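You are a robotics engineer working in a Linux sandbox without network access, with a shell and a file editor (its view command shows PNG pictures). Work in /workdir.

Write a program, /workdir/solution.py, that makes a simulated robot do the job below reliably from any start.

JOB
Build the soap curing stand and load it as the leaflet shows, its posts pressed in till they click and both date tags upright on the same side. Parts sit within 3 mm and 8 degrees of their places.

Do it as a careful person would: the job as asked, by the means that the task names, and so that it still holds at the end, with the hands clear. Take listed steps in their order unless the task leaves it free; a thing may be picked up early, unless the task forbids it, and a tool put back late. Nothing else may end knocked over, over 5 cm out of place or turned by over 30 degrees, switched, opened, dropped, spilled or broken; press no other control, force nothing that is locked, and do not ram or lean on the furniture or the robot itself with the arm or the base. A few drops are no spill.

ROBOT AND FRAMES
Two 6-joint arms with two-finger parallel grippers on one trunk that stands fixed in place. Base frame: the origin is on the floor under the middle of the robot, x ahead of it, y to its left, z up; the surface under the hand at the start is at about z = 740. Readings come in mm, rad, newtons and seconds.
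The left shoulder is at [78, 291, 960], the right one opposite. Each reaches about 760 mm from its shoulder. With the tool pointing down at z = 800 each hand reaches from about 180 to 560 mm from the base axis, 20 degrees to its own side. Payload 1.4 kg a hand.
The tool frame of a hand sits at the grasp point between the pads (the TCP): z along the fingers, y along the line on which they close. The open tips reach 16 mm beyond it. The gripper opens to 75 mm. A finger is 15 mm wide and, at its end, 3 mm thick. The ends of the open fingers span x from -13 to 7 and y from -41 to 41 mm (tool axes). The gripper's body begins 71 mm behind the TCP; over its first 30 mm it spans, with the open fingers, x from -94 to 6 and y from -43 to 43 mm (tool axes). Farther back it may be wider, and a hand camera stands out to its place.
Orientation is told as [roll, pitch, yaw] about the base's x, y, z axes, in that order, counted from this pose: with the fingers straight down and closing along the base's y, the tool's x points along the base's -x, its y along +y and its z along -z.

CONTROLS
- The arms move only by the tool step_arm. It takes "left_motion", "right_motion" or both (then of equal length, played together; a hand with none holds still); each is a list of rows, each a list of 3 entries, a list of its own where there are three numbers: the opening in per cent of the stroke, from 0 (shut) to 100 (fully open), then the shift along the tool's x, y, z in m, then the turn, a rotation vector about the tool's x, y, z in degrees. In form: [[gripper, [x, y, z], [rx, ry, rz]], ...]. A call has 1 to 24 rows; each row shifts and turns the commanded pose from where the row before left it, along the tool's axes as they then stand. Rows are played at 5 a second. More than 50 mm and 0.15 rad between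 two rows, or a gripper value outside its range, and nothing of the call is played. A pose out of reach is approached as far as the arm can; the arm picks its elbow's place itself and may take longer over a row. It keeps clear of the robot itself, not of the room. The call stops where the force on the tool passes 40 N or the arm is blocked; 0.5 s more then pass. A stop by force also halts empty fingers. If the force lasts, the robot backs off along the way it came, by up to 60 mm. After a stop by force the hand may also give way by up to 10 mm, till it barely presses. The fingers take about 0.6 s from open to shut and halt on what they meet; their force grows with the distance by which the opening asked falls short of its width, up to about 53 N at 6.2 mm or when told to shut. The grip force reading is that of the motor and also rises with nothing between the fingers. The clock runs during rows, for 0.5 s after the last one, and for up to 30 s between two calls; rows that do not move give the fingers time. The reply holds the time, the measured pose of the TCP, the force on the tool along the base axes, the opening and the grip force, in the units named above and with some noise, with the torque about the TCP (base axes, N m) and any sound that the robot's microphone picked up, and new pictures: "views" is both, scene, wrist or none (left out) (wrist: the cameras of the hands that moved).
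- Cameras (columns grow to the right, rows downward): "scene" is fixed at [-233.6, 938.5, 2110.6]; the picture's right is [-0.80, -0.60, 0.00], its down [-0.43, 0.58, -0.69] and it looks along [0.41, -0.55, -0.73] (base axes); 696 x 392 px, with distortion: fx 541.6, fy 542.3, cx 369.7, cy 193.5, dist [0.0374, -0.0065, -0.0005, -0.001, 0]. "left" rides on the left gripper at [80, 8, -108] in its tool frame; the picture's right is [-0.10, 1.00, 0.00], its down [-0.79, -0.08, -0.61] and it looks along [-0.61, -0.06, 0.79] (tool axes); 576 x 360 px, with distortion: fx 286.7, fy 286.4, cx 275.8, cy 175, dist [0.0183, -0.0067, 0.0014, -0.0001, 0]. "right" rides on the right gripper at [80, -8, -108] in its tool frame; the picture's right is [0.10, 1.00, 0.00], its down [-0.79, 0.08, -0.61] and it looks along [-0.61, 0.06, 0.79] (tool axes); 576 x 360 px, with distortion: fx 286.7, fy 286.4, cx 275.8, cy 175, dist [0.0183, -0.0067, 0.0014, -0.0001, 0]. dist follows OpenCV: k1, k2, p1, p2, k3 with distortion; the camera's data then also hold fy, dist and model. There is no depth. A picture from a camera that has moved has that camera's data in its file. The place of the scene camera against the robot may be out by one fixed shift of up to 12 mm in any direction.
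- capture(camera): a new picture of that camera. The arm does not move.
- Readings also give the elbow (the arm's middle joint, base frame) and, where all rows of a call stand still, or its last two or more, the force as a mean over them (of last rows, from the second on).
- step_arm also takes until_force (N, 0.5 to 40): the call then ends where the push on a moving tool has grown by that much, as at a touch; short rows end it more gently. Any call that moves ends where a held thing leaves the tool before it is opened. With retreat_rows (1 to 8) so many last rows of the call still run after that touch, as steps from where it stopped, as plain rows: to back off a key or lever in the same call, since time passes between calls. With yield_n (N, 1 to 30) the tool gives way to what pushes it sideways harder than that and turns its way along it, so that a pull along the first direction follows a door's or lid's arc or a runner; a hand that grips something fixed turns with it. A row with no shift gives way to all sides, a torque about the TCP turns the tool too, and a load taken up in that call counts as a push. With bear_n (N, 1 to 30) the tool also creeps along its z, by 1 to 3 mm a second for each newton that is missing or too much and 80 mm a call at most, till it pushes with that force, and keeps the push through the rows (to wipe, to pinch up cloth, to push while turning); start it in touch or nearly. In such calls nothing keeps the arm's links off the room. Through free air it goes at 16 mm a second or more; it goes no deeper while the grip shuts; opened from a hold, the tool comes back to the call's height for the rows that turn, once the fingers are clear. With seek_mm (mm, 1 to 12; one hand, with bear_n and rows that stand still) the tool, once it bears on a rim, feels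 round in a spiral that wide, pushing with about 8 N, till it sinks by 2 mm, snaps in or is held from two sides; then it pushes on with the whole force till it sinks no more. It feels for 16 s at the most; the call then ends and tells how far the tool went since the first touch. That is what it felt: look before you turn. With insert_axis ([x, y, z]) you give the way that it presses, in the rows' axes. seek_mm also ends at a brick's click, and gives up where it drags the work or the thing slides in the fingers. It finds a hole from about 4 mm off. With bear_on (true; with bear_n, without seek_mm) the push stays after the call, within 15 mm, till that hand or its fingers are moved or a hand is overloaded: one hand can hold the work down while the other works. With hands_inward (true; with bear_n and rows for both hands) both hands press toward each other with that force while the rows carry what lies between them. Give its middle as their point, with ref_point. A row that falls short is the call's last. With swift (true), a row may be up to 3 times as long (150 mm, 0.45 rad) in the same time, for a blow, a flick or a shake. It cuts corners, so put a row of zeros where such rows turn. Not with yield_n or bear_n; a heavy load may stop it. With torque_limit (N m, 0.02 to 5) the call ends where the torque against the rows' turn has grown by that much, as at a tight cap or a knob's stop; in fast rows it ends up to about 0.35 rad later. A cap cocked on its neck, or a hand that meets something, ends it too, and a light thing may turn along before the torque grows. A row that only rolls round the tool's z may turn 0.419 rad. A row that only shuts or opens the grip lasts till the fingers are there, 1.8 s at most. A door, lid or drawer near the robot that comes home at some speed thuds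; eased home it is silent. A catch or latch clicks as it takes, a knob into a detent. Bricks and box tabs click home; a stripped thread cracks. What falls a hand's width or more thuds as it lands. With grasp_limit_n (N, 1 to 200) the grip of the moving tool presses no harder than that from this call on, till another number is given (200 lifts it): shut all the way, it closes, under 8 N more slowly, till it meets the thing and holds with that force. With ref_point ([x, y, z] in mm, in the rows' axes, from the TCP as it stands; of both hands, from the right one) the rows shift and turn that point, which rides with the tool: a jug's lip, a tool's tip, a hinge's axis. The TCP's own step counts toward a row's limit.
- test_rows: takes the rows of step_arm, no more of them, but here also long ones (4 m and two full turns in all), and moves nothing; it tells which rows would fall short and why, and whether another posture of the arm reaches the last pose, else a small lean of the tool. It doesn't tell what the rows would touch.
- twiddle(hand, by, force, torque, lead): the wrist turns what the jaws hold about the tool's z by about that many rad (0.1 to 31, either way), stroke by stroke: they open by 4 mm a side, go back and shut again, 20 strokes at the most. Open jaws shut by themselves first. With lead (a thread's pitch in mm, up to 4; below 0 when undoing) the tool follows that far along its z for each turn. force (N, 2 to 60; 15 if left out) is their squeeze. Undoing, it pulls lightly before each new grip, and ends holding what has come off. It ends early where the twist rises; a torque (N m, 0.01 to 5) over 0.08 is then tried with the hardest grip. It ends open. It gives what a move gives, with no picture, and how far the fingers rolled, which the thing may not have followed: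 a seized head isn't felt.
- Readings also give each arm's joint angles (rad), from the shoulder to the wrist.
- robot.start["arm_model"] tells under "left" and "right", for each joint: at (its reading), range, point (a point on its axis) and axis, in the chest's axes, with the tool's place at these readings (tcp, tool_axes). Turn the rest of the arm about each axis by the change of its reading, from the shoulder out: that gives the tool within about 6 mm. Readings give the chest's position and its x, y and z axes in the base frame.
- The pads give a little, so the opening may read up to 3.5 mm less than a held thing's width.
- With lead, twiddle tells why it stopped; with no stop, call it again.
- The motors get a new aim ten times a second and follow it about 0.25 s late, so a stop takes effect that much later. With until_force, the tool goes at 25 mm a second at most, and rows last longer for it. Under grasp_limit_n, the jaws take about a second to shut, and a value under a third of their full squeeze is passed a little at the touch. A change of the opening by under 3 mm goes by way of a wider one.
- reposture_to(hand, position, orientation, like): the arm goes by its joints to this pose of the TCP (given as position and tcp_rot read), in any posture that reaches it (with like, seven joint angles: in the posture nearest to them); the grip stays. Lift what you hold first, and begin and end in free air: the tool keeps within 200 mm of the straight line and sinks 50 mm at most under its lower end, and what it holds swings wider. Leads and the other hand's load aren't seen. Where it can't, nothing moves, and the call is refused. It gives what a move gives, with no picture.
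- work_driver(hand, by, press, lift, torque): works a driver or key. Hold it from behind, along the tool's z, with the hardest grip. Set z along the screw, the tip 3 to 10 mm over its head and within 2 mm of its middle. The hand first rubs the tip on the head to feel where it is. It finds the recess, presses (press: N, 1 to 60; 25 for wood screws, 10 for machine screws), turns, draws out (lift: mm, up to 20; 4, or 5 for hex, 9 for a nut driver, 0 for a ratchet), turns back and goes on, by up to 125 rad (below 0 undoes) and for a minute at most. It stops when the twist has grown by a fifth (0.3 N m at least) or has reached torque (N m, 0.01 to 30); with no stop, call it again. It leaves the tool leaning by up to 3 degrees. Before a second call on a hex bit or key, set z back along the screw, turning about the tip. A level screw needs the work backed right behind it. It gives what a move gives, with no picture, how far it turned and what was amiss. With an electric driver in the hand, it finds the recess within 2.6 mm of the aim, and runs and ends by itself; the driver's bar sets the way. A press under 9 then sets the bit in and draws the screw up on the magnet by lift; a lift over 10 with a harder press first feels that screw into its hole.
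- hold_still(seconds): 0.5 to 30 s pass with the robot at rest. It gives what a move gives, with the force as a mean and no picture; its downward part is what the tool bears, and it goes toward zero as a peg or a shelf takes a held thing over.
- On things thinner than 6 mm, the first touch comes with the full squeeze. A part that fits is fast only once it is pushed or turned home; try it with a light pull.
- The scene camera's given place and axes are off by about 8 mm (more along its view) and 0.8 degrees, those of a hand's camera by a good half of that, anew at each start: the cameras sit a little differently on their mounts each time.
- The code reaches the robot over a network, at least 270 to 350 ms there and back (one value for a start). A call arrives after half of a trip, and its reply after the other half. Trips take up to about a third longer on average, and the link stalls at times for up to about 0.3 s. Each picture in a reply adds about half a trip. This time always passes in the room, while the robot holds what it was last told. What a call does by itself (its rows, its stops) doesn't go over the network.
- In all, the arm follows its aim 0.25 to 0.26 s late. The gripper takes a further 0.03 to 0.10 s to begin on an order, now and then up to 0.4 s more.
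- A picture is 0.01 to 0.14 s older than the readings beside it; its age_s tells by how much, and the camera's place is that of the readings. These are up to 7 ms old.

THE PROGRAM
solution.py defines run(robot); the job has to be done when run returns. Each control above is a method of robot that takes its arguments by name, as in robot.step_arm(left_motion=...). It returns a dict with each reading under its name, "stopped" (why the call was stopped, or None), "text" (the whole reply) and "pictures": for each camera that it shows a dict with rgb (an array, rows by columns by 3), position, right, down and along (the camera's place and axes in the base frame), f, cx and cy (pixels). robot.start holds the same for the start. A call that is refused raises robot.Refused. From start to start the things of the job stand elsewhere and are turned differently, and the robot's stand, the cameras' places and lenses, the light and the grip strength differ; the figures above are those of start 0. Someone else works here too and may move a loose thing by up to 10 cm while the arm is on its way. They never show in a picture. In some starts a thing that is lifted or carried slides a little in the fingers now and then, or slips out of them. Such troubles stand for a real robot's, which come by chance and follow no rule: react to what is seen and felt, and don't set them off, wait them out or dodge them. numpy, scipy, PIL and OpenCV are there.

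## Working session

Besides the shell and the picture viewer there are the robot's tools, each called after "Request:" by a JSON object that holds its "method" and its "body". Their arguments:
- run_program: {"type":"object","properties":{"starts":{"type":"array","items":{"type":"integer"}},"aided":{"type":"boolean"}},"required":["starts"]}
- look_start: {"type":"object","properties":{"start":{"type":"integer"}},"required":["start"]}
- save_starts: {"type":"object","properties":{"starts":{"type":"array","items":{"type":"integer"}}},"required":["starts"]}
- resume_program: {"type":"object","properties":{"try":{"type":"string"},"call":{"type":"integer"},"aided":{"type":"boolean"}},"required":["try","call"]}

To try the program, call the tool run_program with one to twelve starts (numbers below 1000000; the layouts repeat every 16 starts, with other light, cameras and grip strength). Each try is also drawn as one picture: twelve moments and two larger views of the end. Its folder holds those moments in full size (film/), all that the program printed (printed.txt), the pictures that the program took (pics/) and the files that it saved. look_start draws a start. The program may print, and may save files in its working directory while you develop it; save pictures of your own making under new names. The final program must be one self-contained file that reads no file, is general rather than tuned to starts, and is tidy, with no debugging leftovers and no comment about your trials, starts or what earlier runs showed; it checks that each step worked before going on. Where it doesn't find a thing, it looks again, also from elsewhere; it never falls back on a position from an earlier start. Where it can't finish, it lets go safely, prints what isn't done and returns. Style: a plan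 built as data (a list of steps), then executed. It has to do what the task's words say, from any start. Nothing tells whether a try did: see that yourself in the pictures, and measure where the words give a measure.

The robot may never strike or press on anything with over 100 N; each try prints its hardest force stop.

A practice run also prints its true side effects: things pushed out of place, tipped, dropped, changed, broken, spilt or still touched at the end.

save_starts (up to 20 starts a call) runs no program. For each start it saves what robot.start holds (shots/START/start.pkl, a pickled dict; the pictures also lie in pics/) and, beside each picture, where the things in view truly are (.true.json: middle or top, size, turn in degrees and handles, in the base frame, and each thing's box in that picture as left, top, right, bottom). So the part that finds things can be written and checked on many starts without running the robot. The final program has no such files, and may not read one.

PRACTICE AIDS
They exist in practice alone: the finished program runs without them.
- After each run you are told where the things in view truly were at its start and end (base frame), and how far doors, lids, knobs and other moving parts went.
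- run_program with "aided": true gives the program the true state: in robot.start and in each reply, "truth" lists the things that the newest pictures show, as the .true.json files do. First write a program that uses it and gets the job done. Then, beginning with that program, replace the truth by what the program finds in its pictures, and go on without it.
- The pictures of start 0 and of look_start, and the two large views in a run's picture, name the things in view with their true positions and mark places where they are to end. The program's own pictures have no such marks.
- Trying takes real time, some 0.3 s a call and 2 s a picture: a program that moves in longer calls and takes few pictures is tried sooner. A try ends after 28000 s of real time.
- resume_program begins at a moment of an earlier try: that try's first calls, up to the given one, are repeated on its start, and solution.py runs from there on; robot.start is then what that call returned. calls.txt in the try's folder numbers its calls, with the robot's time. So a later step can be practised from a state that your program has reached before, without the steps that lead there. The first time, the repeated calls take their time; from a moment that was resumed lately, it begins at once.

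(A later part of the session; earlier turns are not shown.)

```bash
cd /workdir; cat src/45_search.py; cat src/90_plan.py; cat src/10_geometry.py
```

```text
# ------------------------------------------------------------- the table and what is on it
# Lengths on the table count from the place that is meant for the base.

TABLE_X, TABLE_Y, MAT_X, MAT_Y = (-257, 282), 600, (-222, 62), 436
SILL_Y, SILL_Z = 527, (200, 290)
LEAFLET_FOOT, LEAFLET_LEAN, LEAFLET_HALF = 82, 30, np.array([2.0, 210.0, 150.0])
# The table's colour, in the terms of COLOURS.
TABLE_TINT = (0.1, 0.125)
PLATFORM = (shift((35, 0, 860)), (120, 428, 30))


def best_shift(pictures, borders, direction, shifts):
    """The shift at which pictures get darker across borders, each given as points and a step."""
    light = np.vstack([points - step for points, step in borders]) + shifts[:, None, None] * direction
    dark = np.vstack([points + step for points, step in borders]) + shifts[:, None, None] * direction
    total = np.zeros(len(shifts))
    for picture in pictures:
        pixels = picture.project(light), picture.project(dark)
        fall = np.log(picture.colours(pixels[0])[..., 2] + 6) - np.log(picture.colours(pixels[1])[..., 2] + 6)
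        total += (fall.clip(-0.5, 0.5) * picture.sees(light, pixels[0]) * picture.sees(dark, pixels[1])).sum(1)
    return shifts[total.argmax()] * direction


class Table:
    """Where the table with its mat, the walls, the window sill and the leaflet are."""

    def __init__(self, pictures, base):
        def line(start, end):
            return self.origin + np.linspace(start, end, 20)

        self.origin = np.r_[base.position[:2], TABLE_Z]
        shifts = np.arange(-160, 161, 2.0)
        self.origin += best_shift(pictures, [(line((x, -450, 0), (x, 450, 0)), 4 * np.sign(x) * X)
                                             for x in TABLE_X], X, shifts)
        self.origin += best_shift(pictures, [(line((-200, y, z), (50, y, z)), 4 * side * Y) for y, z, side in
                                             ((-TABLE_Y, 0, -1), (-MAT_Y, 6, 1), (MAT_Y, 6, -1))], Y, shifts)
        board = shift(self.origin + LEAFLET_FOOT * X) @ turn(Y, LEAFLET_LEAN) @ shift(LEAFLET_HALF[2] * Z)
        sides = [(carry(board, np.linspace((0, side, 0), (0, side, 0.9), 20) * LEAFLET_HALF), 5 * side * Y)
                 for side in (-1, 1)]
        board = shift(best_shift(pictures, sides, Y, shifts)) @ board
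        self.leaflet = (board @ shift(40 * X), LEAFLET_HALF + (40, 3, 3))
        self.holders = []
        self.fixtures = [self.block(TABLE_X, (-900, 2000), (-60, -5)), self.block(MAT_X, (-MAT_Y, MAT_Y), (-50, 1)),
                         self.leaflet,
                         self.block((TABLE_X[1], 600), (-900, 2000), (0, 900)),
                         self.block((-900, 600), (-900, -TABLE_Y), (0, 900)),
                         self.block((-900, 600), (-900, -SILL_Y), SILL_Z),
                         self.block(TABLE_X, (TABLE_Y + 30, 2000), (0, 80)),
                         PLATFORM]

    def block(self, *ranges):
        ranges = np.array(ranges, float)
        return shift(self.origin + ranges.mean(1)), np.diff(ranges)[:, 0] / 2

    def inside(self, points, xs, half_width):
        """How far points lie inside a rectangle on the table."""
        x, y = np.moveaxis((points - self.origin)[..., :2], -1, 0)
        return np.minimum(np.minimum(x - xs[0], xs[1] - x), half_width - abs(y))

    def ground(self, points):
        return np.where(self.inside(points, MAT_X, MAT_Y) > 0, MAT_Z, TABLE_Z)

    def grid(self, cell, height):
        return floor_plan(self.origin[:2] + (TABLE_X[0], -TABLE_Y), (540, 2 * TABLE_Y), cell, height).reshape(-1, 3)

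    def white_balance(self, pictures):
        """The gains of red, green and blue that give the bare table its colour in one camera's pictures."""
        points, logs = self.grid(10, TABLE_Z), []
        bare = (self.inside(points, MAT_X, MAT_Y) < -25) & (self.inside(points, TABLE_X, TABLE_Y) > 25)
        points = points[bare & ((abs(points - self.leaflet[0][:3, 3])[:, 1] > 240) | (points[:, 0] < self.origin[0]))]
        for picture in pictures:
            pixels = picture.project(points)
            logs.append(np.log(picture.colours(pixels[None])[0] + 6)[picture.sees(points, pixels)])
        red, green, blue = np.vstack(logs).T
        return np.exp([TABLE_TINT[0] - np.median(red - green), 0, np.median(green - blue) - TABLE_TINT[1]])


# The ways in which a thing can rest: its turn, the height of its middle and the yaws that differ.
STANCES = {"soap": [(np.eye(4), 25, 180), (turn(X, 90), 11, 180), (turn(Y, 90), 35, 180)],
           "tag": [(np.eye(4), 20, 180), (turn(Y, 90), 1.5, 90)],
           "post": [(np.eye(4), 56, 1), (turn(Y, 90), 9, 360)],
           "base": [(np.eye(4), 0, 180)], "deck": [(np.eye(4), 0, 180)]}
# The ways in which it can lean on something after a fall.
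LEANING = {"soap": [(turn(X, 30), 27, 360), (turn(X, 60), 22, 360), (turn(Y, 30), 39, 360), (turn(Y, 60), 42, 360)],
           "tag": [(turn(Y, 30), 18, 360), (turn(Y, 60), 11, 360)],
           "post": [(turn(Y, tilt), 5 + 50 * abs(np.cos(np.radians(tilt))), 360) for tilt in (25, 50, 70, 110, 130, 155)]}
# The share of its edges by which a thing is surely known.
SURE = {"soap": 0.52, "tag": 0.44, "post": 0.42, "base": 0.4, "deck": 0.45}
CELL, POST_PITCH = np.array([5.0, 5.0, 10.0]), 52.0


class Search:
    """Finds things by the colours that several pictures agree on in a grid of space."""

    def __init__(self, pictures, table, centre, radius, top=850):
        self.pictures, self.table = pictures, table
        low = np.maximum(centre[:2] - radius, table.origin[:2] + (TABLE_X[0], -TABLE_Y))
        high = np.minimum(centre[:2] + radius, table.origin[:2] + (TABLE_X[1], TABLE_Y - 20))
        self.grid = np.moveaxis(np.mgrid[low[0]:high[0]:CELL[0], low[1]:high[1]:CELL[1],
                                         TABLE_Z + 6:top:CELL[2]], 0, -1).astype(np.float32)
        self.votes = np.zeros((len(COLOURS),) + self.grid.shape[:3], np.float32)
        for picture in pictures:
            labels = picture.labels(self.grid)
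            weight = np.minimum(1, (380 / norm(self.grid - picture.pose[:3, 3])) ** 3)
            for number, votes in enumerate(self.votes):
                votes += weight * (labels == number)

    def occupancy(self, colour, others):
        """How surely each cell outside the known things is filled with a colour."""
        own, grey = self.votes[list(COLOURS).index(colour)], self.votes[GREY]
        if colour == "wood":
            own = own + 0.7 * self.votes[list(COLOURS).index("orange")]
        filled = own / (own + 2 * grey + 0.4 * (self.votes.sum(0) - own - grey) + 0.2)
        some = filled > 0.05
        known = Obstacles(others, [self.table.leaflet] + self.table.holders)
        filled[some] *= known.gaps(self.grid[some], far=6.0) > 4
        return filled

    def guesses(self, filled, boxes, stances):
        """For each stance and yaw of a shape: its pose, its height, and the best score and layer by place."""
        corners = np.array(list(itertools.product((-1, 0, 1), repeat=3)))
        inner = [centre + corners * np.maximum(half - 5, 0) for centre, half in boxes]
        outer = np.vstack([(points + corners * 14)[abs(corners).sum(1) % 3 > 0] for points in inner])
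        reach = norm(outer).max()
        pad = np.ceil(reach / CELL).astype(int)
        padded = np.pad(filled, np.c_[pad, pad])

        def mean(points):
            cells = np.unique((points / CELL).round().astype(int), axis=0) + pad
            return sum(padded[x:, y:, z:][tuple(slice(n) for n in filled.shape)] for x, y, z in cells) / len(cells)

        for stance, height, yaws in stances:
            lift = self.grid[..., 2] - self.table.ground(self.grid) - height
            unlikely = np.clip((abs(lift) - 5) / 40, 0, 0.25) + 9 * (lift < -6)
            for yaw in range(0, yaws, 5 if reach > 80 else 15):
                pose = turn(Z, yaw) @ stance
                around = carry(pose, outer)
                score = mean(carry(pose, np.vstack(inner))) - 0.7 * mean(around[around[:, 2] > -height]) - unlikely
                yield pose, height, score.max(2), score.argmax(2)

    def find_posts(self, others):
        """The four posts that stand in a row, and the bar that holds them."""
        places = POST_PITCH * np.array([-1.5, -0.5, 0.5, 1.5])[:, None] * Y
        boxes = [(place, SHAPES["post"].boxes[0][1]) for place in places]
        pose, height, score, _ = max(self.guesses(self.occupancy("wood", others), boxes, [(np.eye(4), 56, 180)]),
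                                     key=lambda guess: guess[2].max())
        middle = self.grid[np.unravel_index(score.argmax(), score.shape)][0].astype(float)
        pose = shift(np.r_[middle[:2], MAT_Z + height]) @ pose
        posts = [Thing("post", "wood", shift(place)) for place in carry(pose, places)]
        for post in posts + posts:
            post.pose = refit(self.pictures, post, spread((4, 4, 0.5), 0.3), (7, 5, 3, 2), others + posts).pose
        row = posts[-1].position - posts[0].position
        bar = level(np.mean([post.position for post in posts], 0) - (height - 7) * Z, heading(row))
        return (posts, (bar, np.array([112.0, 20.0, 7.0]))) if score.max() > 0.3 else ([], None)

    def is_likely(self, thing, fit, others, fallen):
        """Whether the edges and the colour of a find agree with the pictures, and there is room for it."""
        core = carry(thing.pose, CORNERS * thing.shape.boxes[0][1] / 2)
        sunk = -2 if thing.kind == "post" else 3
        gaps = [Obstacles([other]).gaps(core).min() + sunk * (other.kind in TRAY_TOP) for other in others]
        if min(gaps + [Obstacles([], [PLATFORM]).gaps(core).min()]) < 0 or fit.samples < 60:
            return False
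        if fallen and thing.kind in LEANING:
            return (share(fit) > SURE[thing.kind] and seen_twice(self.pictures, thing, others)
                    and filling(self.pictures, thing, others) > SURE[thing.kind] + 0.1)
        return share(fit) > 0.3

    def best_of(self, thing, starts, prior, others):
        """Moves a thing to the best of the fits from several starting poses, and returns that."""
        fits = []
        for thing.pose in starts:
            fits.append(refit(self.pictures, thing, prior, (9, 6, 4, 3, 2), others))
        for _ in range(2):
            thing.pose = max(fits, key=merit).pose
            fits.append(refit(self.pictures, thing, prior, (6, 4, 3, 2), others))
        thing.pose = max(fits, key=merit).pose
        return max(fits, key=merit)

    def find(self, kind, colour, count, others, fallen, hints=()):
        """Up to count things of a kind and colour that are not among the others.

        hints are lists of poses to try before those that the colours point to.
        """
        stances, prior = STANCES[kind][:1 if kind == "tag" else None], spread((12, 12, 3), (5, 5, 20))
        if fallen and kind in LEANING:
            stances, prior = STANCES[kind] + LEANING[kind], spread((12, 12, 6), (12, 12, 20))
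        guesses = self.guesses(self.occupancy(colour, others), SHAPES[kind].boxes[:1], stances)
        poses, heights, scores, layers = (np.array(part) for part in zip(*guesses))
        floor, found = self.grid[:, :, 0], []

        def peaks():
            for _ in range(count + 3):
                if scores.max() > 0.12:
                    distance = norm(floor - floor[np.unravel_index(scores.max(0).argmax(), floor.shape[:2])])
                    local = np.where(distance < 25, scores, -9).reshape(len(poses), -1)
                    scores[:, distance < 18] = -9
                    yield [start(k, local[k].argmax()) for k in np.argsort(-local.max(1))[:30 if fallen else 8]]

        def start(k, number):
            cell = np.unravel_index(number, floor.shape[:2])
            position = self.grid[cell][layers[k][cell]].astype(float)
            resting = self.table.ground(position) + heights[k]
            return shift(np.r_[position[:2], resting if position[2] < resting + 9 else position[2]]) @ poses[k]

        for starts in itertools.chain(hints, peaks()):
            thing = Thing(kind, colour, None)
            fit = self.best_of(thing, starts, prior, others)
            if self.is_likely(thing, fit, others + [other for _, other in found], fallen):
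                if kind in ("tag", "post") and thing.pose[2, 2] < 0.95:
                    thing.pose = (print_up if kind == "tag" else foot_down)(self.pictures, thing, others)
                found.append((fit, thing))
                scores[:, thing.covers(floor, 12)] = -9
            if sum(share(fit) > 0.6 for fit, _ in found) >= count:
                break
        return [thing for _, thing in sorted(found, key=lambda entry: -share(entry[0]))[:count]]


def print_up(pictures, tag, others):
    """A tag's pose, turned so that the print is in its upper half."""
    face, ink = np.moveaxis(np.mgrid[0:1, -17:18, -17:18], 0, -1)[0].astype(float), 0.1 * Z
    points = carry(tag.pose, face)
    for picture in pictures:
        pixels = picture.project(points)
        slant = abs(unit(picture.pose[:3, 3] - tag.position) @ tag.pose[:3, 0])
        if slant > 0.4 and picture.sees(points, pixels).all() and not behind(picture, points[::17, ::17].reshape(-1, 3), others).any():
            light = np.log(picture.colours(pixels).sum(-1) + 18)
            strokes = cv2.morphologyEx(light, cv2.MORPH_BLACKHAT, np.ones((7, 7), np.uint8))
            ink = ink + (strokes[..., None] * face).sum((0, 1))
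    return tag.pose @ max((turn(X, angle) for angle in (0, 90, 180, 270)), key=lambda turned: turned[:3, 2] @ ink)


def foot_down(pictures, post, others):
    """A post's pose, turned so that its blunt and its pointed peg are where the pictures show them."""
    fits = [fit_edges(pictures, post, post.pose @ turn(X, angle), spread(3, 3), (3, 2, 2), others) for angle in (0, 180)]
    return max(fits, key=merit).pose


def refit(pictures, thing, prior, reaches, others):
    """Fits a thing from its last known pose, in the pictures that show it best."""
    def worth(picture):
        points = carry(thing.pose, thing.shape.edges[::7, :3])
        return picture.sees(points, picture.project(points)).mean() / norm(thing.position - picture.pose[:3, 3])

    near = [other for other in others if other is not thing and
            (other.kind in TRAY_TOP or norm(other.position - thing.position) < 160)]
    return fit_edges(sorted(pictures, key=worth)[-6:], thing, thing.pose, prior, reaches, near)


# ------------------------------------------------------------------------------ the plan

Step = namedtuple("Step", "title seats")


def pockets(tray, *colours):
    """A tray's six pockets from left to right, as seen from the side with the slot."""
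    height = TRAY_TOP[tray] - POCKET_DEPTH + SOAP_HALF[2]
    return [Seat("soap", colour, tray, (0, y, height)) for colour, y in zip(colours, POCKETS_Y)]


def slot(tray, colour):
    return [Seat("tag", colour, tray, (SLOT_X, 0, TRAY_TOP[tray] - SLOT_DEPTH + TAG_HALF[2]))]


PLAN = [
    Step("stand the lower soaps in the base",
         pockets("base", "charcoal", "clay", "charcoal", "clay", "charcoal", "clay")),
    Step("put the blue tag into the base", slot("base", "blue")),
    Step("press the four posts in till they click",
         [Seat("post", "wood", "base", (x, y, PLATE_TOP["base"] + POST_BODY / 2)) for x, y in HOLES.values()]),
    Step("set the deck on the posts, its slot above that of the base",
         [Seat("deck", "wood", "base", (0, 0, PLATE_TOP["base"] + POST_BODY))]),
    Step("stand the upper soaps in the deck",
         pockets("deck", "rose", "honey", "rose", "honey", "rose", "honey")),
    Step("put the orange tag into the deck", slot("deck", "orange")),
]


def run(robot):
    job = Job(robot, PLAN)
    try:
        if not job.insist(job.survey):
            raise Hopeless("the table could not be surveyed")
        for count in range(len(PLAN)):
            job.work_off(PLAN[:count + 1])
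    except Hopeless as reason:
        print(f"Stopped: {reason}")
        print("Not done:", "; ".join(step.title for step in PLAN if job.open_seats(step)))
    job.insist(job.withdraw)
"""Builds the soap curing stand and loads it as the leaflet shows.

Lengths are in mm and poses are 4 x 4 matrices in the robot's base frame. Everything is
found with the two hand cameras. The job itself is the list PLAN at the end of the file.
"""
import functools
import itertools
from collections import namedtuple

import cv2
import numpy as np


class Trouble(Exception):
    """Something did not work as it should."""


class Hopeless(Exception):
    """The job can't be finished."""


class Dropped(Trouble):
    """A held thing has left the fingers."""

    def __init__(self, thing):
        super().__init__(f"the {thing.name} slipped out of the fingers")
        self.thing = thing


# ------------------------------------------------------------------------------ geometry

X, Y, Z = np.eye(3)
inverse = np.linalg.inv


def norm(vectors):
    return np.linalg.norm(vectors, axis=-1)


def unit(vectors):
    return vectors / (norm(vectors)[..., None] + 1e-12)


def shift(position):
    pose = np.eye(4)
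    pose[:3, 3] = position
    return pose


def twist(step):
    """The pose of a step given as three shifts and a rotation vector in rad."""
    pose = shift(step[:3])
    pose[:3, :3] = cv2.Rodrigues(np.array(step[3:], float))[0]
    return pose


def turn(axis, degrees):
    return twist(np.r_[0, 0, 0, axis * np.radians(degrees)])


def difference(start, end):
    """The step that leads from one pose to another, in the axes of the first."""
    step = inverse(start) @ end
    return np.r_[step[:3, 3], cv2.Rodrigues(step[:3, :3].copy())[0].ravel()]


def apart(first, second):
    """Distance and angle in degrees between two poses."""
    step = difference(first, second)
    return norm(step[:3]), np.degrees(norm(step[3:]))


def carry(pose, points):
    """Points given in a frame, in the frame that its pose is given in."""
    return points @ pose[:3, :3].T + pose[:3, 3]


def heading(vector):
    return np.degrees(np.arctan2(vector[1], vector[0]))


def level(position, yaw):
    return shift(position) @ turn(Z, yaw)


def hand_pose(position, yaw=0, lean=0, roll=0):
    """Fingers down, turned by yaw; a positive lean points them away from the camera."""
    return level(position, yaw) @ turn(X, roll) @ turn(Y, 180 - lean)


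def straight(start, end, pace, least=0):
    """Poses on the straight way to end, at most pace mm apart."""
    step = difference(start, end)
    count = int(max(norm(step[:3]) / pace, norm(step[3:]) * 300 / pace, least)) + 1
    return [start @ twist(step * (k + 1) / count) for k in range(count)]
```

```bash
cd /workdir; cat src/60_planner.py; cat dev/t20.sh; cat dev/t20.py; cat dev/ed.py
```

```text
# -------------------------------------------------------------------------------- grasps

Grasp = namedtuple("Grasp", "pose width cost")
Move = namedtuple("Move", "cost thing arm grasp askew target seat")
BACK_OFF, RETREAT, LIFT = 58.0, 36.0, 26.0
REGRASP_COST, SWITCH_COST, ASKEW_COST = 3.5, 0.4, 0.09
# The cost of putting a post in with the hand between the camera and the hole.
BLIND_COST = 6.5
# Fingers that close askew to a soap by so many degrees turn it square to themselves.
ASKEW = np.array([0, -10, 10, -20, 20, -30, 30, -40, 40])
# Degrees by which a tag leans in its slot, how far it then stays above its place, and the cost.
TAG_TILTS = ((0, 0, 0), (4.5, 0, 0.3), (9, 5, 1.0), (12, 6.5, 2.0))
# The fingers pass the opening that is asked by so much when they let go.
OVERSHOOT = 7.0
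# A nearly stretched arm is too unsteady for a grip that fills the whole stroke.
STEADY_ROOM = 14.0
# A thing set down with its middle more than so high above the mat may topple, which costs so much.
SHAKY = {"soap": (27, 0.7), "tag": (10, 8.0)}
# How far below its origin the foot of a thing is.
FOOT = {"soap": 25, "tag": 20, "post": 53, "deck": 0}
# The points of the hand that may be lowest, as balls in the tool frame. The first two are the fingertips' corners.
HAND_CORNERS = np.array([(7.5, 0, 16, 0), (-7, 0, 16, 0), (-94, 0, -71, 8), (87, 0, -117, 23)])


def fan(closing, angles, width, cost, point, back):
    """Grasps that close along one axis of a thing and come at a point from several angles."""
    for angle in angles:
        approach = carry(turn(closing, angle), X if closing[2] else -Z)
        pose = shift(point - approach * back)
        pose[:3, :3] = np.c_[np.cross(closing, approach), closing, approach]
        yield Grasp(pose, width, cost)


def soap_grasps(closing, cost):
    """Grasps over the middle of a soap, just inside its skin and, for a far reach, at a corner."""
    for pose, width, _ in fan(closing, np.arange(0, 180, 7.5), 2 * SOAP_HALF @ closing, cost, 0 * Z, 0):
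        approach = pose[:3, 2]
        skin = max(15, np.min(SOAP_HALF / (abs(approach) + 1e-6)) - 5)
        corner = np.sign(approach.round(1)) * (SOAP_HALF - 9)
        for back, more in ((13 * approach, 0), (skin * approach, 0.3), (corner + 16 * approach, 1.5)):
            yield Grasp(shift(-back) @ pose, width, cost + more)


def post_grasps(height):
    """Grasps of a post at a height above its middle. Those that keep its foot in view cost less."""
    for grasp in fan(Y, np.arange(-52.5, 53, 7.5), 18, 0, height * Z, 2):
        x, _, z = carry(inverse(grasp.pose), -FOOT["post"] * Z)
        yield grasp._replace(cost=max(0, 18 - np.degrees(np.arctan2(80 - x, 108 + z))) / 8)


def low_grasps(closing, angles, width, point, depth):
    """Grasps of a thing that lies with its x axis upright. The lowest corner of the fingertips is depth below a point."""
    for grasp in fan(closing, angles, width, 1.2, 0 * Z, 0):
        down, tips = np.sign(grasp.pose[0, 2]) * X, carry(grasp.pose, HAND_CORNERS[:2, :3])
        yield grasp._replace(pose=shift(point + depth * down - tips[(tips @ down).argmax()]) @ grasp.pose)


GRASPS = {"soap": [*soap_grasps(X, 0.7), *soap_grasps(Y, 0), *soap_grasps(Z, 0.2)],
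          "tag": [grasp for y in (-12, -6, 0, 6, 12) for grasp in fan(X, range(-45, 46, 5), 3, 0, 12 * Z + y * Y, 8)],
          "post": [*post_grasps(28), *post_grasps(12)],
          "deck": [grasp for side in (1, -1) for axis, most, width, cost in ((Y, 52.5, 10, 0), (X, 30, 50, 0.4))
                   for grasp in fan(side * axis, np.arange(-most, most + 1, 7.5), width, cost, HANDLE + 5 * Z, 5)]}
GRASPS["tag"] += [*low_grasps(Y, (-105, -90, -75, 75, 90, 105), 40, 0 * Z, 1.5),
                  *low_grasps(Y, (-52, -45, -38, 38, 45, 52), 40, 8 * Z, 1.5),
                  *low_grasps(Z, (-15, 0, 15), 40, 0 * Z, 1.5), *low_grasps(-Z, (-15, 0, 15), 40, 0 * Z, 1.5)]
GRASPS["post"] += [grasp._replace(cost=cost) for height, depth, cost in ((16, 6.5, 1.2), (28, 3.5, 2.5), (-24, 5, 2.5))
                   for grasp in low_grasps(Y, np.outer((-1, 1), np.arange(37.5, 136, 7.5)).ravel(), 18, height * Z, depth)]
SYMMETRIES = {"soap": [np.eye(4)] + [turn(axis, 180) for axis in (X, Y, Z)], "tag": [np.eye(4), turn(Z, 180)],
              "post": [turn(Z, yaw) for yaw in range(0, 360, 10)], "deck": [np.eye(4)]}


def opening_for(width, askew):
    """An opening that just lets the fingers pass a thing, which may stand askew to them."""
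    return min(STROKE, width + 10 + 1.3 * abs(askew))


def release_for(width):
    """An opening that just frees a thing."""
    return min(STROKE, width + (5 if width < 6 else 8))


def entries(kind, goal):
    """The poses in which a thing may be let go in its seat, and what they cost.

    A tag may be left leaning in the top of its slot, from where it drops home.
    """
    if kind != "tag":
        return [(goal, 0)]
    return [(goal @ shift(-10 * Z) @ turn(Y, side * tilt) @ shift((10 + rise) * Z), cost)
            for tilt, rise, cost in TAG_TILTS for side in {1, -1 if tilt else 1}]


def cheapest(moves):
    return min(filter(None, moves), key=lambda move: move.cost, default=None)


def backed(tools, distance):
    """Tool poses moved back and up from grasps."""
    tools = tools.copy()
    tools[..., :3, 3] += distance * unit(Z - tools[..., :3, 2])
    return tools


def swung(pose, yaw):
    """A pose turned about the vertical through its origin."""
    return moved(pose, np.r_[0, 0, 0, 0, 0, np.radians(yaw)])


def approach_poses(tools, back=BACK_OFF):
    """Tool poses of grasps, and on the ways to them and up from them."""
    return np.stack([tools, backed(tools, back / 2), backed(tools, back), shift(LIFT * Z) @ tools])


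class Choices:
    """What it costs each arm to take or leave a thing with each grasp, at several resting poses.

    Reach is worked out for all of them at once, the room round the hand only by check.
    """

    def __init__(self, arms, table, kind, poses, grasps):
        self.arms, self.kind, self.poses = arms, kind, np.array(poses)
        self.grasps = grasps
        self.copies = np.array(SYMMETRIES[kind])[:, None] @ np.array([grasp.pose for grasp in self.grasps])
        self.costs = np.full((len(poses), len(arms)) + self.copies.shape[:2], np.inf, np.float32)
        self.checked = set()
        upward = np.einsum("pi,sgij->psgj", self.poses[:, 2, :3], self.copies[:, :, :3, :3])
        row, copy, grasp = np.nonzero((upward[..., 2] < -0.48) & (abs(upward[..., 1]) < 0.5))
        tools = self.poses[row] @ self.copies[copy, grasp]
        corners = HAND_CORNERS[:, :3] @ np.swapaxes(tools[:, :3, :3], 1, 2) + tools[:, None, :3, 3]
        tips_may_touch = (kind in ("tag", "post")) * np.array([5, 5, 0, 0])
        above = (corners[..., 2] - HAND_CORNERS[:, 3] - table.ground(corners) + tips_may_touch).min(1)
        lean = np.degrees(np.arctan2(-tools[:, 2, 0], -tools[:, 2, 2]))
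        cost = np.array([each.cost for each in self.grasps])[grasp] + abs(lean - 18) / 90 + abs(tools[:, 2, 1]) + (abs(lean) > 56)
        for number, arm in enumerate(arms):
            room = arm.solve(tools)[1]
            self.costs[row, number, copy, grasp] = np.where((room > 0) & (above > 2),
                                                            cost + (1 - room / 30).clip(0) ** 2, np.inf)

    def check(self, row, obstacles, real=None, askew=0, leaving=False):
        """Strikes out the grasps at one pose for which there is no room. real is the thing as it stands."""
        self.checked.add(row)
        itself = Obstacles([real or Thing(self.kind, "", self.poses[row])])
        widths = np.array([grasp.width for grasp in self.grasps])
        self.costs[row, ..., widths + bool(askew) * (10 + 0.7 * abs(askew)) > STROKE] = np.inf
        if askew:
            pads = (self.poses[row] @ self.copies @ (0, 0, 14, 1))[..., :3]
            self.costs[row, :, itself.gaps(pads) > -3] = np.inf
        for (arm, costs), width in itertools.product(zip(self.arms, self.costs[row]), set(widths)):
            some = np.isfinite(costs) & (widths == width)
            if some.any():
                joints, room = arm.solve(approach_poses(self.poses[row] @ self.copies[some],
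                                                        RETREAT if leaving else BACK_OFF))
                balls = hand_balls(release_for(width) + OVERSHOOT if leaving else opening_for(width, askew))
                gap = obstacles.clearance(arm, joints.reshape(-1, 6), balls).reshape(room.shape).min(0)
                shut = obstacles.clearance(arm, joints[0], hand_balls(width))
                own = itself.clearance(arm, joints[:3].reshape(-1, 6), balls).reshape(3, -1).min(0)
                steady = (room[0] > STEADY_ROOM) | (width < 65) | obstacles.grazing
                free = (room.min(0) > -3) & (np.minimum(gap, shut) > 2 * (not leaving)) & (own > 1.5)
                stretched = leaving * (0.7 - room.min(0) / 17).clip(0)
                costs[some] += np.where(free & steady, (1.5 - gap / 6).clip(0) + stretched, np.inf)

    def shun(self, failures):
        """Makes grasps dearer that are like those which have failed, given as arms and tool poses."""
        for arm, tool in failures:
            rows = np.nonzero(norm(self.poses[:, :3, 3] - tool[:3, 3]) < 60)[0]
            likeness = np.einsum("pij,sgjk,ik->psg", self.poses[rows, :3, :3], self.copies[..., :3, :3], tool[:3, :3])
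            if arm in self.arms:
                self.costs[rows, self.arms.index(arm)] += 0.8 * np.exp(12 * (likeness - 3))

    def best(self):
        """Rows of poses by columns of arm and grasp, whichever way round the thing is taken."""
        return self.costs.min(2).reshape(len(self.poses), -1)

    def choice(self, row, column):
        """The arm, the grasp, and the symmetry by which it fits the pose."""
        number, grasp = divmod(column, len(self.grasps))
        return self.arms[number], self.grasps[grasp], SYMMETRIES[self.kind][self.costs[row, number, :, grasp].argmin()]


class Planner:
    """Finds how to take one thing to a goal, if need be by setting it down on the way."""

    def __init__(self, arms, table, thing, others, grazing=False):
        self.table, self.thing = table, thing
        self.obstacles = Obstacles(others, table.fixtures + table.holders, grazing)
        self.holder = next((arm for arm in arms if arm.load is thing), None)
        self.askew = ASKEW if thing.kind == "soap" and not self.holder else ASKEW[:1]
        if self.holder:
            self.arms, self.grasps = [self.holder], [Grasp(inverse(self.holder.hold), self.holder.span, 0)]
            self.source = self.choices([thing.pose])
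            self.source.costs[:], self.source.costs[0, 0, 0, 0], self.source.checked = np.inf, 0, {0}
        else:
            self.arms, self.grasps = arms, GRASPS[thing.kind]
            self.source = self.choices([swung(thing.pose, askew) for askew in self.askew])
            self.source.check(0, self.obstacles)

    def choices(self, poses):
        choices = Choices(self.arms, self.table, self.thing.kind, poses, self.grasps)
        choices.shun(self.thing.failures)
        return choices

    def resting_poses(self, anyhow=False):
        """Poses in which the thing could be set down, on the freest spots of table and mat.

        With anyhow it is set down just as it is held, and left to topple.
        """
        table, thing = self.table, self.thing
        stances = STANCES[thing.kind][thing.kind == "post":]
        if anyhow:
            stance = shift(-thing.position) @ thing.pose
            stances = [(stance, 4 - carry(stance, surface_points(thing))[:, 2].min(), 360)]
        if thing.kind == "deck":
            spots = [thing.position] + [table.origin + (x, y, 0) for x in (-150, -138) for y in (-25, 0, 25)]
            return [level(np.r_[spot[:2], MAT_Z], yaw) for spot in spots for yaw in (0, 180)]
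        grid = table.grid(15, MAT_Z + 14)
        raised_things = Obstacles(self.obstacles.things, table.holders + table.fixtures[2:])
        free = np.minimum(raised_things.gaps(grid, far=110.0), table.inside(grid, TABLE_X, TABLE_Y) + 10)
        distance = np.min([norm((grid - arm.chain.shoulder)[:, :2]) for arm in self.arms], 0)
        free[(abs(table.inside(grid, MAT_X, MAT_Y)) < 42) | (distance > 620) | (free < 40) | (grid[:, 0] < 270)] = 0
        free[table.inside(grid, TABLE_X, TABLE_Y) < 70] = 0
        poses = []
        while free.max() > 0 and len(poses) < 1300:
            spot = grid[free.argmax()]
            free[norm(grid - spot) < 50] = 0
            for stance, height, _ in stances:
                poses += [level(np.r_[spot[:2], table.ground(spot) + height], yaw) @ stance
                          for yaw in range(0, 180 if thing.kind == "soap" else 360, 15)]
        return poses

    def check_stop(self, stops, row):
        """Strikes out a resting pose, or grasps at it, if other things are too near."""
        points = carry(stops.poses[row], surface_points(self.thing))
        points[:, 2] = np.maximum(points[:, 2], MAT_Z + 8)
        if self.obstacles.gaps(points).min() < 9:
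            stops.costs[row] = np.inf
        stops.check(row, self.obstacles)

    def move_aside(self, places=(), anyhow=False):
        """The cheapest move that sets the thing down well away from some places, or None."""
        poses = [pose for pose in self.resting_poses(anyhow)
                 if all(norm(pose[:3, 3] - place) > 190 for place in places)]
        if not poses:
            return None
        stops = self.choices(poses)
        extra = norm(stops.poses[:, :3, 3] - self.thing.position) / 400 + (abs(stops.poses[:, 2, 2]) < 0.5)
        while True:
            totals = stops.best() + self.source.best()[0] + extra[:, None]
            row, column = np.unravel_index(totals.argmin(), totals.shape)
            if not np.isfinite(totals.min()):
                return None
            if row in stops.checked:
                return self.joined(0, stops, row, column, totals.min())
            self.check_stop(stops, row)

    def drag_nearer(self):
        """A move that draws a soap or a fallen thing towards a shoulder, or at least into the open, or None.

        The shut fingertips bear on its top. A lying post would roll away.
        """
        thing, moves, upright = self.thing, [], abs(self.thing.pose[2, :3])
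        if thing.kind != "soap" and thing.pose[2, 2] > 0.97 or thing.kind == "post" and upright[2] < 0.4:
            return None
        spots = carry(thing.pose, CORNERS * np.maximum(thing.shape.boxes[0][1] - 8 * (upright < upright.max()), 0))
        spots = np.unique(spots[spots[:, 2] > spots[:, 2].max() - 4].round(1), axis=0)
        turns = range(-60, 61, 15) if thing.kind == "soap" else range(-150, 181, 30)
        for arm, turned, length in itertools.product(self.arms, turns, (35, 60)):
            facing = heading(thing.position - arm.chain.shoulder)
            way = carry(turn(Z, facing + turned), -length * X)
            swept = carry(thing.pose, surface_points(thing)) + np.linspace(way / 3, way + 25 * unit(way), 4)[:, None]
            swept[..., 2] = np.maximum(swept[..., 2], max(thing.position[2], MAT_Z) + 3)
            if self.obstacles.gaps(swept).min() < 4 or self.table.inside(swept, TABLE_X, TABLE_Y).min() < 10:
                continue
            tools = np.array([hand_pose(spot, facing + yaw, lean) @ shift(-FINGERTIP - Z) for spot in spots
                              for yaw in range(-45, 46, 15) for lean in (15, 30, 42, 51, 60)])
            poses = np.concatenate([approach_poses(tools)[:3], [shift(way * part) @ tools for part in (0.5, 1)]])
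            joints, room = arm.solve(poses)
            gaps = self.obstacles.clearance(arm, joints.reshape(-1, 6), hand_balls(0)).reshape(room.shape).min(0)
            worth = np.minimum(gaps - 2, room.min(0)) + 2 * tools[:, 2, 2] ** 2
            if worth.max() > 0:
                grasp = Grasp(inverse(thing.pose) @ tools[worth.argmax()], 0, 0)
                cost = -worth.max() - length * np.cos(np.radians(turned)) / 4
                moves.append(Move(cost, thing, arm, grasp, 0, shift(way) @ thing.pose, None))
        return cheapest(moves)

    def joined(self, first, stops, row, column, cost):
        arm, grasp, taken = self.source.choice(first, column)
        target = stops.poses[row] @ stops.choice(row, column)[2] @ inverse(taken)
        return Move(cost, self.thing, arm, grasp._replace(pose=taken @ grasp.pose), self.askew[first], target, None)

    def is_taken(self, goal):
        """Whether a loose thing lies where this one is to go."""
        loose = [other for other in self.obstacles.things if not other.seat and other.kind != "base"]
        return bool(loose) and Obstacles(loose).gaps(carry(goal, surface_points(self.thing))).min() < 1

    def move_to(self, seat, goal, active, direct):
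        """The first move of the cheapest way to a seat whose pose is the goal, or None."""
        if self.is_taken(goal):
            return None
        moves = [(self.move_into(seat, pose, active, direct), cost) for pose, cost in entries(seat.kind, goal)]
        return cheapest(move._replace(cost=move.cost + cost) for move, cost in moves if move)

    def move_into(self, seat, goal, active, direct):
        """The same for one pose in the seat. Stops on the way are checked only once they are chosen."""
        stops = self.choices([goal] + ([] if direct else self.resting_poses()))
        stops.check(0, self.obstacles, leaving=True)
        if seat.kind == "post":
            stops.costs[0] += BLIND_COST * ((goal @ stops.copies)[..., 2, 0] > 0.4)
        height, risk = SHAKY.get(self.thing.kind, (0, 0))
        tall = (stops.poses[:, 2, 3] > MAT_Z + height) * risk
        switch = np.repeat([SWITCH_COST * (arm is not active) for arm in self.arms], len(stops.grasps))
        costs = stops.best()
        while True:
            rest = np.r_[0, np.full(len(costs) - 1, np.inf)]
            for _ in range(0 if direct else 3):
                by_grasp = (costs + rest[:, None]).min(0)
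                rest[1:] = (REGRASP_COST + tall + (costs + by_grasp).min(1))[1:]
            by_grasp = (costs + rest[:, None]).min(0)
            totals = self.source.best() + by_grasp + switch + ASKEW_COST * abs(self.askew)[:, None]
            first, column = np.unravel_index(totals.argmin(), totals.shape)
            if not np.isfinite(totals.min()):
                return None
            if first not in self.source.checked:
                self.source.check(first, self.obstacles, self.thing, self.askew[first])
                continue
            rows = [(costs[:, column] + rest).argmin()]
            while rows[-1] and len(rows) < 5:
                rows.append((costs[:, (costs[rows[-1]] + by_grasp).argmin()] + rest).argmin())
            if stops.checked.issuperset(rows):
                move = self.joined(first, stops, rows[0], column, totals.min())
                return move._replace(seat=None if rows[0] else seat)
            for row in set(rows) - stops.checked:
                self.check_stop(stops, row)
                costs[row] = stops.costs[row].min(1).ravel()
A=$(ls ../runs | grep -E "^(${2:-022|023|028|029})_"); (timeout 570 python t20.py ../v/$1a.pkl $(echo "$A" | awk 'NR%2==0') & timeout 570 python t20.py ../v/$1b.pkl $(echo "$A" | awk 'NR%2==1'); wait)
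python - $1 <<'P'
import pickle,sys,numpy as np
np.set_printoptions(precision=1,suppress=True)
r=pickle.load(open('../v/%sa.pkl'%sys.argv[1],'rb'))+pickle.load(open('../v/%sb.pkl'%sys.argv[1],'rb'));print(len(r))
for k in('honey','rose','clay','charcoal','orange','blue','post'):
    g=[x for x in r if k in x[2]]
    if g: print(k,len(g),'share',np.percentile([x[3] for x in g],[0,5,50]).round(2).tolist(),'tilt err',np.percentile([abs(x[7]) for x in g],[50,95,100]),'moved',sum(max(x[5])>4 for x in g))
for x in r:
    if abs(x[7])>4 or np.linalg.norm(x[6])>7: print(x[0],x[1],x[2],'%.2f n%d'%x[3:5],'moved %.0f/%.0f'%x[5],'err',x[6],'tilt err %.0f (before %.0f)'%x[7:9])
P
# replays all in-hand fits and compares them with the truth
from ld import *
class O: pass
rows=[]
for d in sys.argv[2:]:
    try: R=Run(d)
    except Exception as e: continue
    first=False
    for i,x in enumerate(R.S):
        if x[1]=='move': first=True
        if x[1]!='load' or not first: continue
        first=False;n=x[0];p=R.pic(n);hold=dict(x[4])[p.arm.name];T=[]
        for k,c,M,seat in x[3]: T.append(Thing(k,c,M));T[-1].seat=seat and Seat(*seat)
        t=min(T,key=lambda t:norm(t.position-(p.tool@hold)[:3,3])) 
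        mv=[y for y in R.S[:i] if y[1].startswith('confirm')][-1][1][8:]
        if t.name!=mv or t.kind=='deck': continue
        h=Handling.__new__(Handling);h.arm=p.arm;p.arm.hold=hold;h.thing=t;h.anchor=hold;h.scene=O();h.scene.others=lambda t:[u for u in T if u is not t]
        f=h.sight_load(p)
        u=min([u for u in R.truth(n) or [] if t.kind in u['name'] and (t.kind=='post' or t.colour in u['name'])],key=lambda u:norm(np.array(u['centre'])-t.position),default=None)
        if u is None or norm(np.array(u['centre'])-t.position)>45: continue
        fold=lambda a:min(a,180-a)
        tilt=lambda M:np.degrees(np.arccos(min(1,abs(M[2,2]))))
        rows.append((d,n,t.name,share(f),f.samples,apart(p.tool@hold,t.pose),t.position-u['centre'],tilt(t.pose)-fold(u['tilt']),tilt(p.tool@hold)-fold(u['tilt'])))
pickle.dump(rows,open(sys.argv[1],'wb'))
def sub(p,*pairs):
    p='/workdir/'+p;s=open(p).read()
    for a,b in zip(pairs[::2],pairs[1::2]):
        assert s.count(a)==1,(p,a,s.count(a));s=s.replace(a,b)
    open(p,'w').write(s)
def between(p,a,b,new):
    p='/workdir/'+p;s=open(p).read();i=s.index(a);j=s.index(b,i) if b else len(s);open(p,'w').write(s[:i]+new+s[j:])
```

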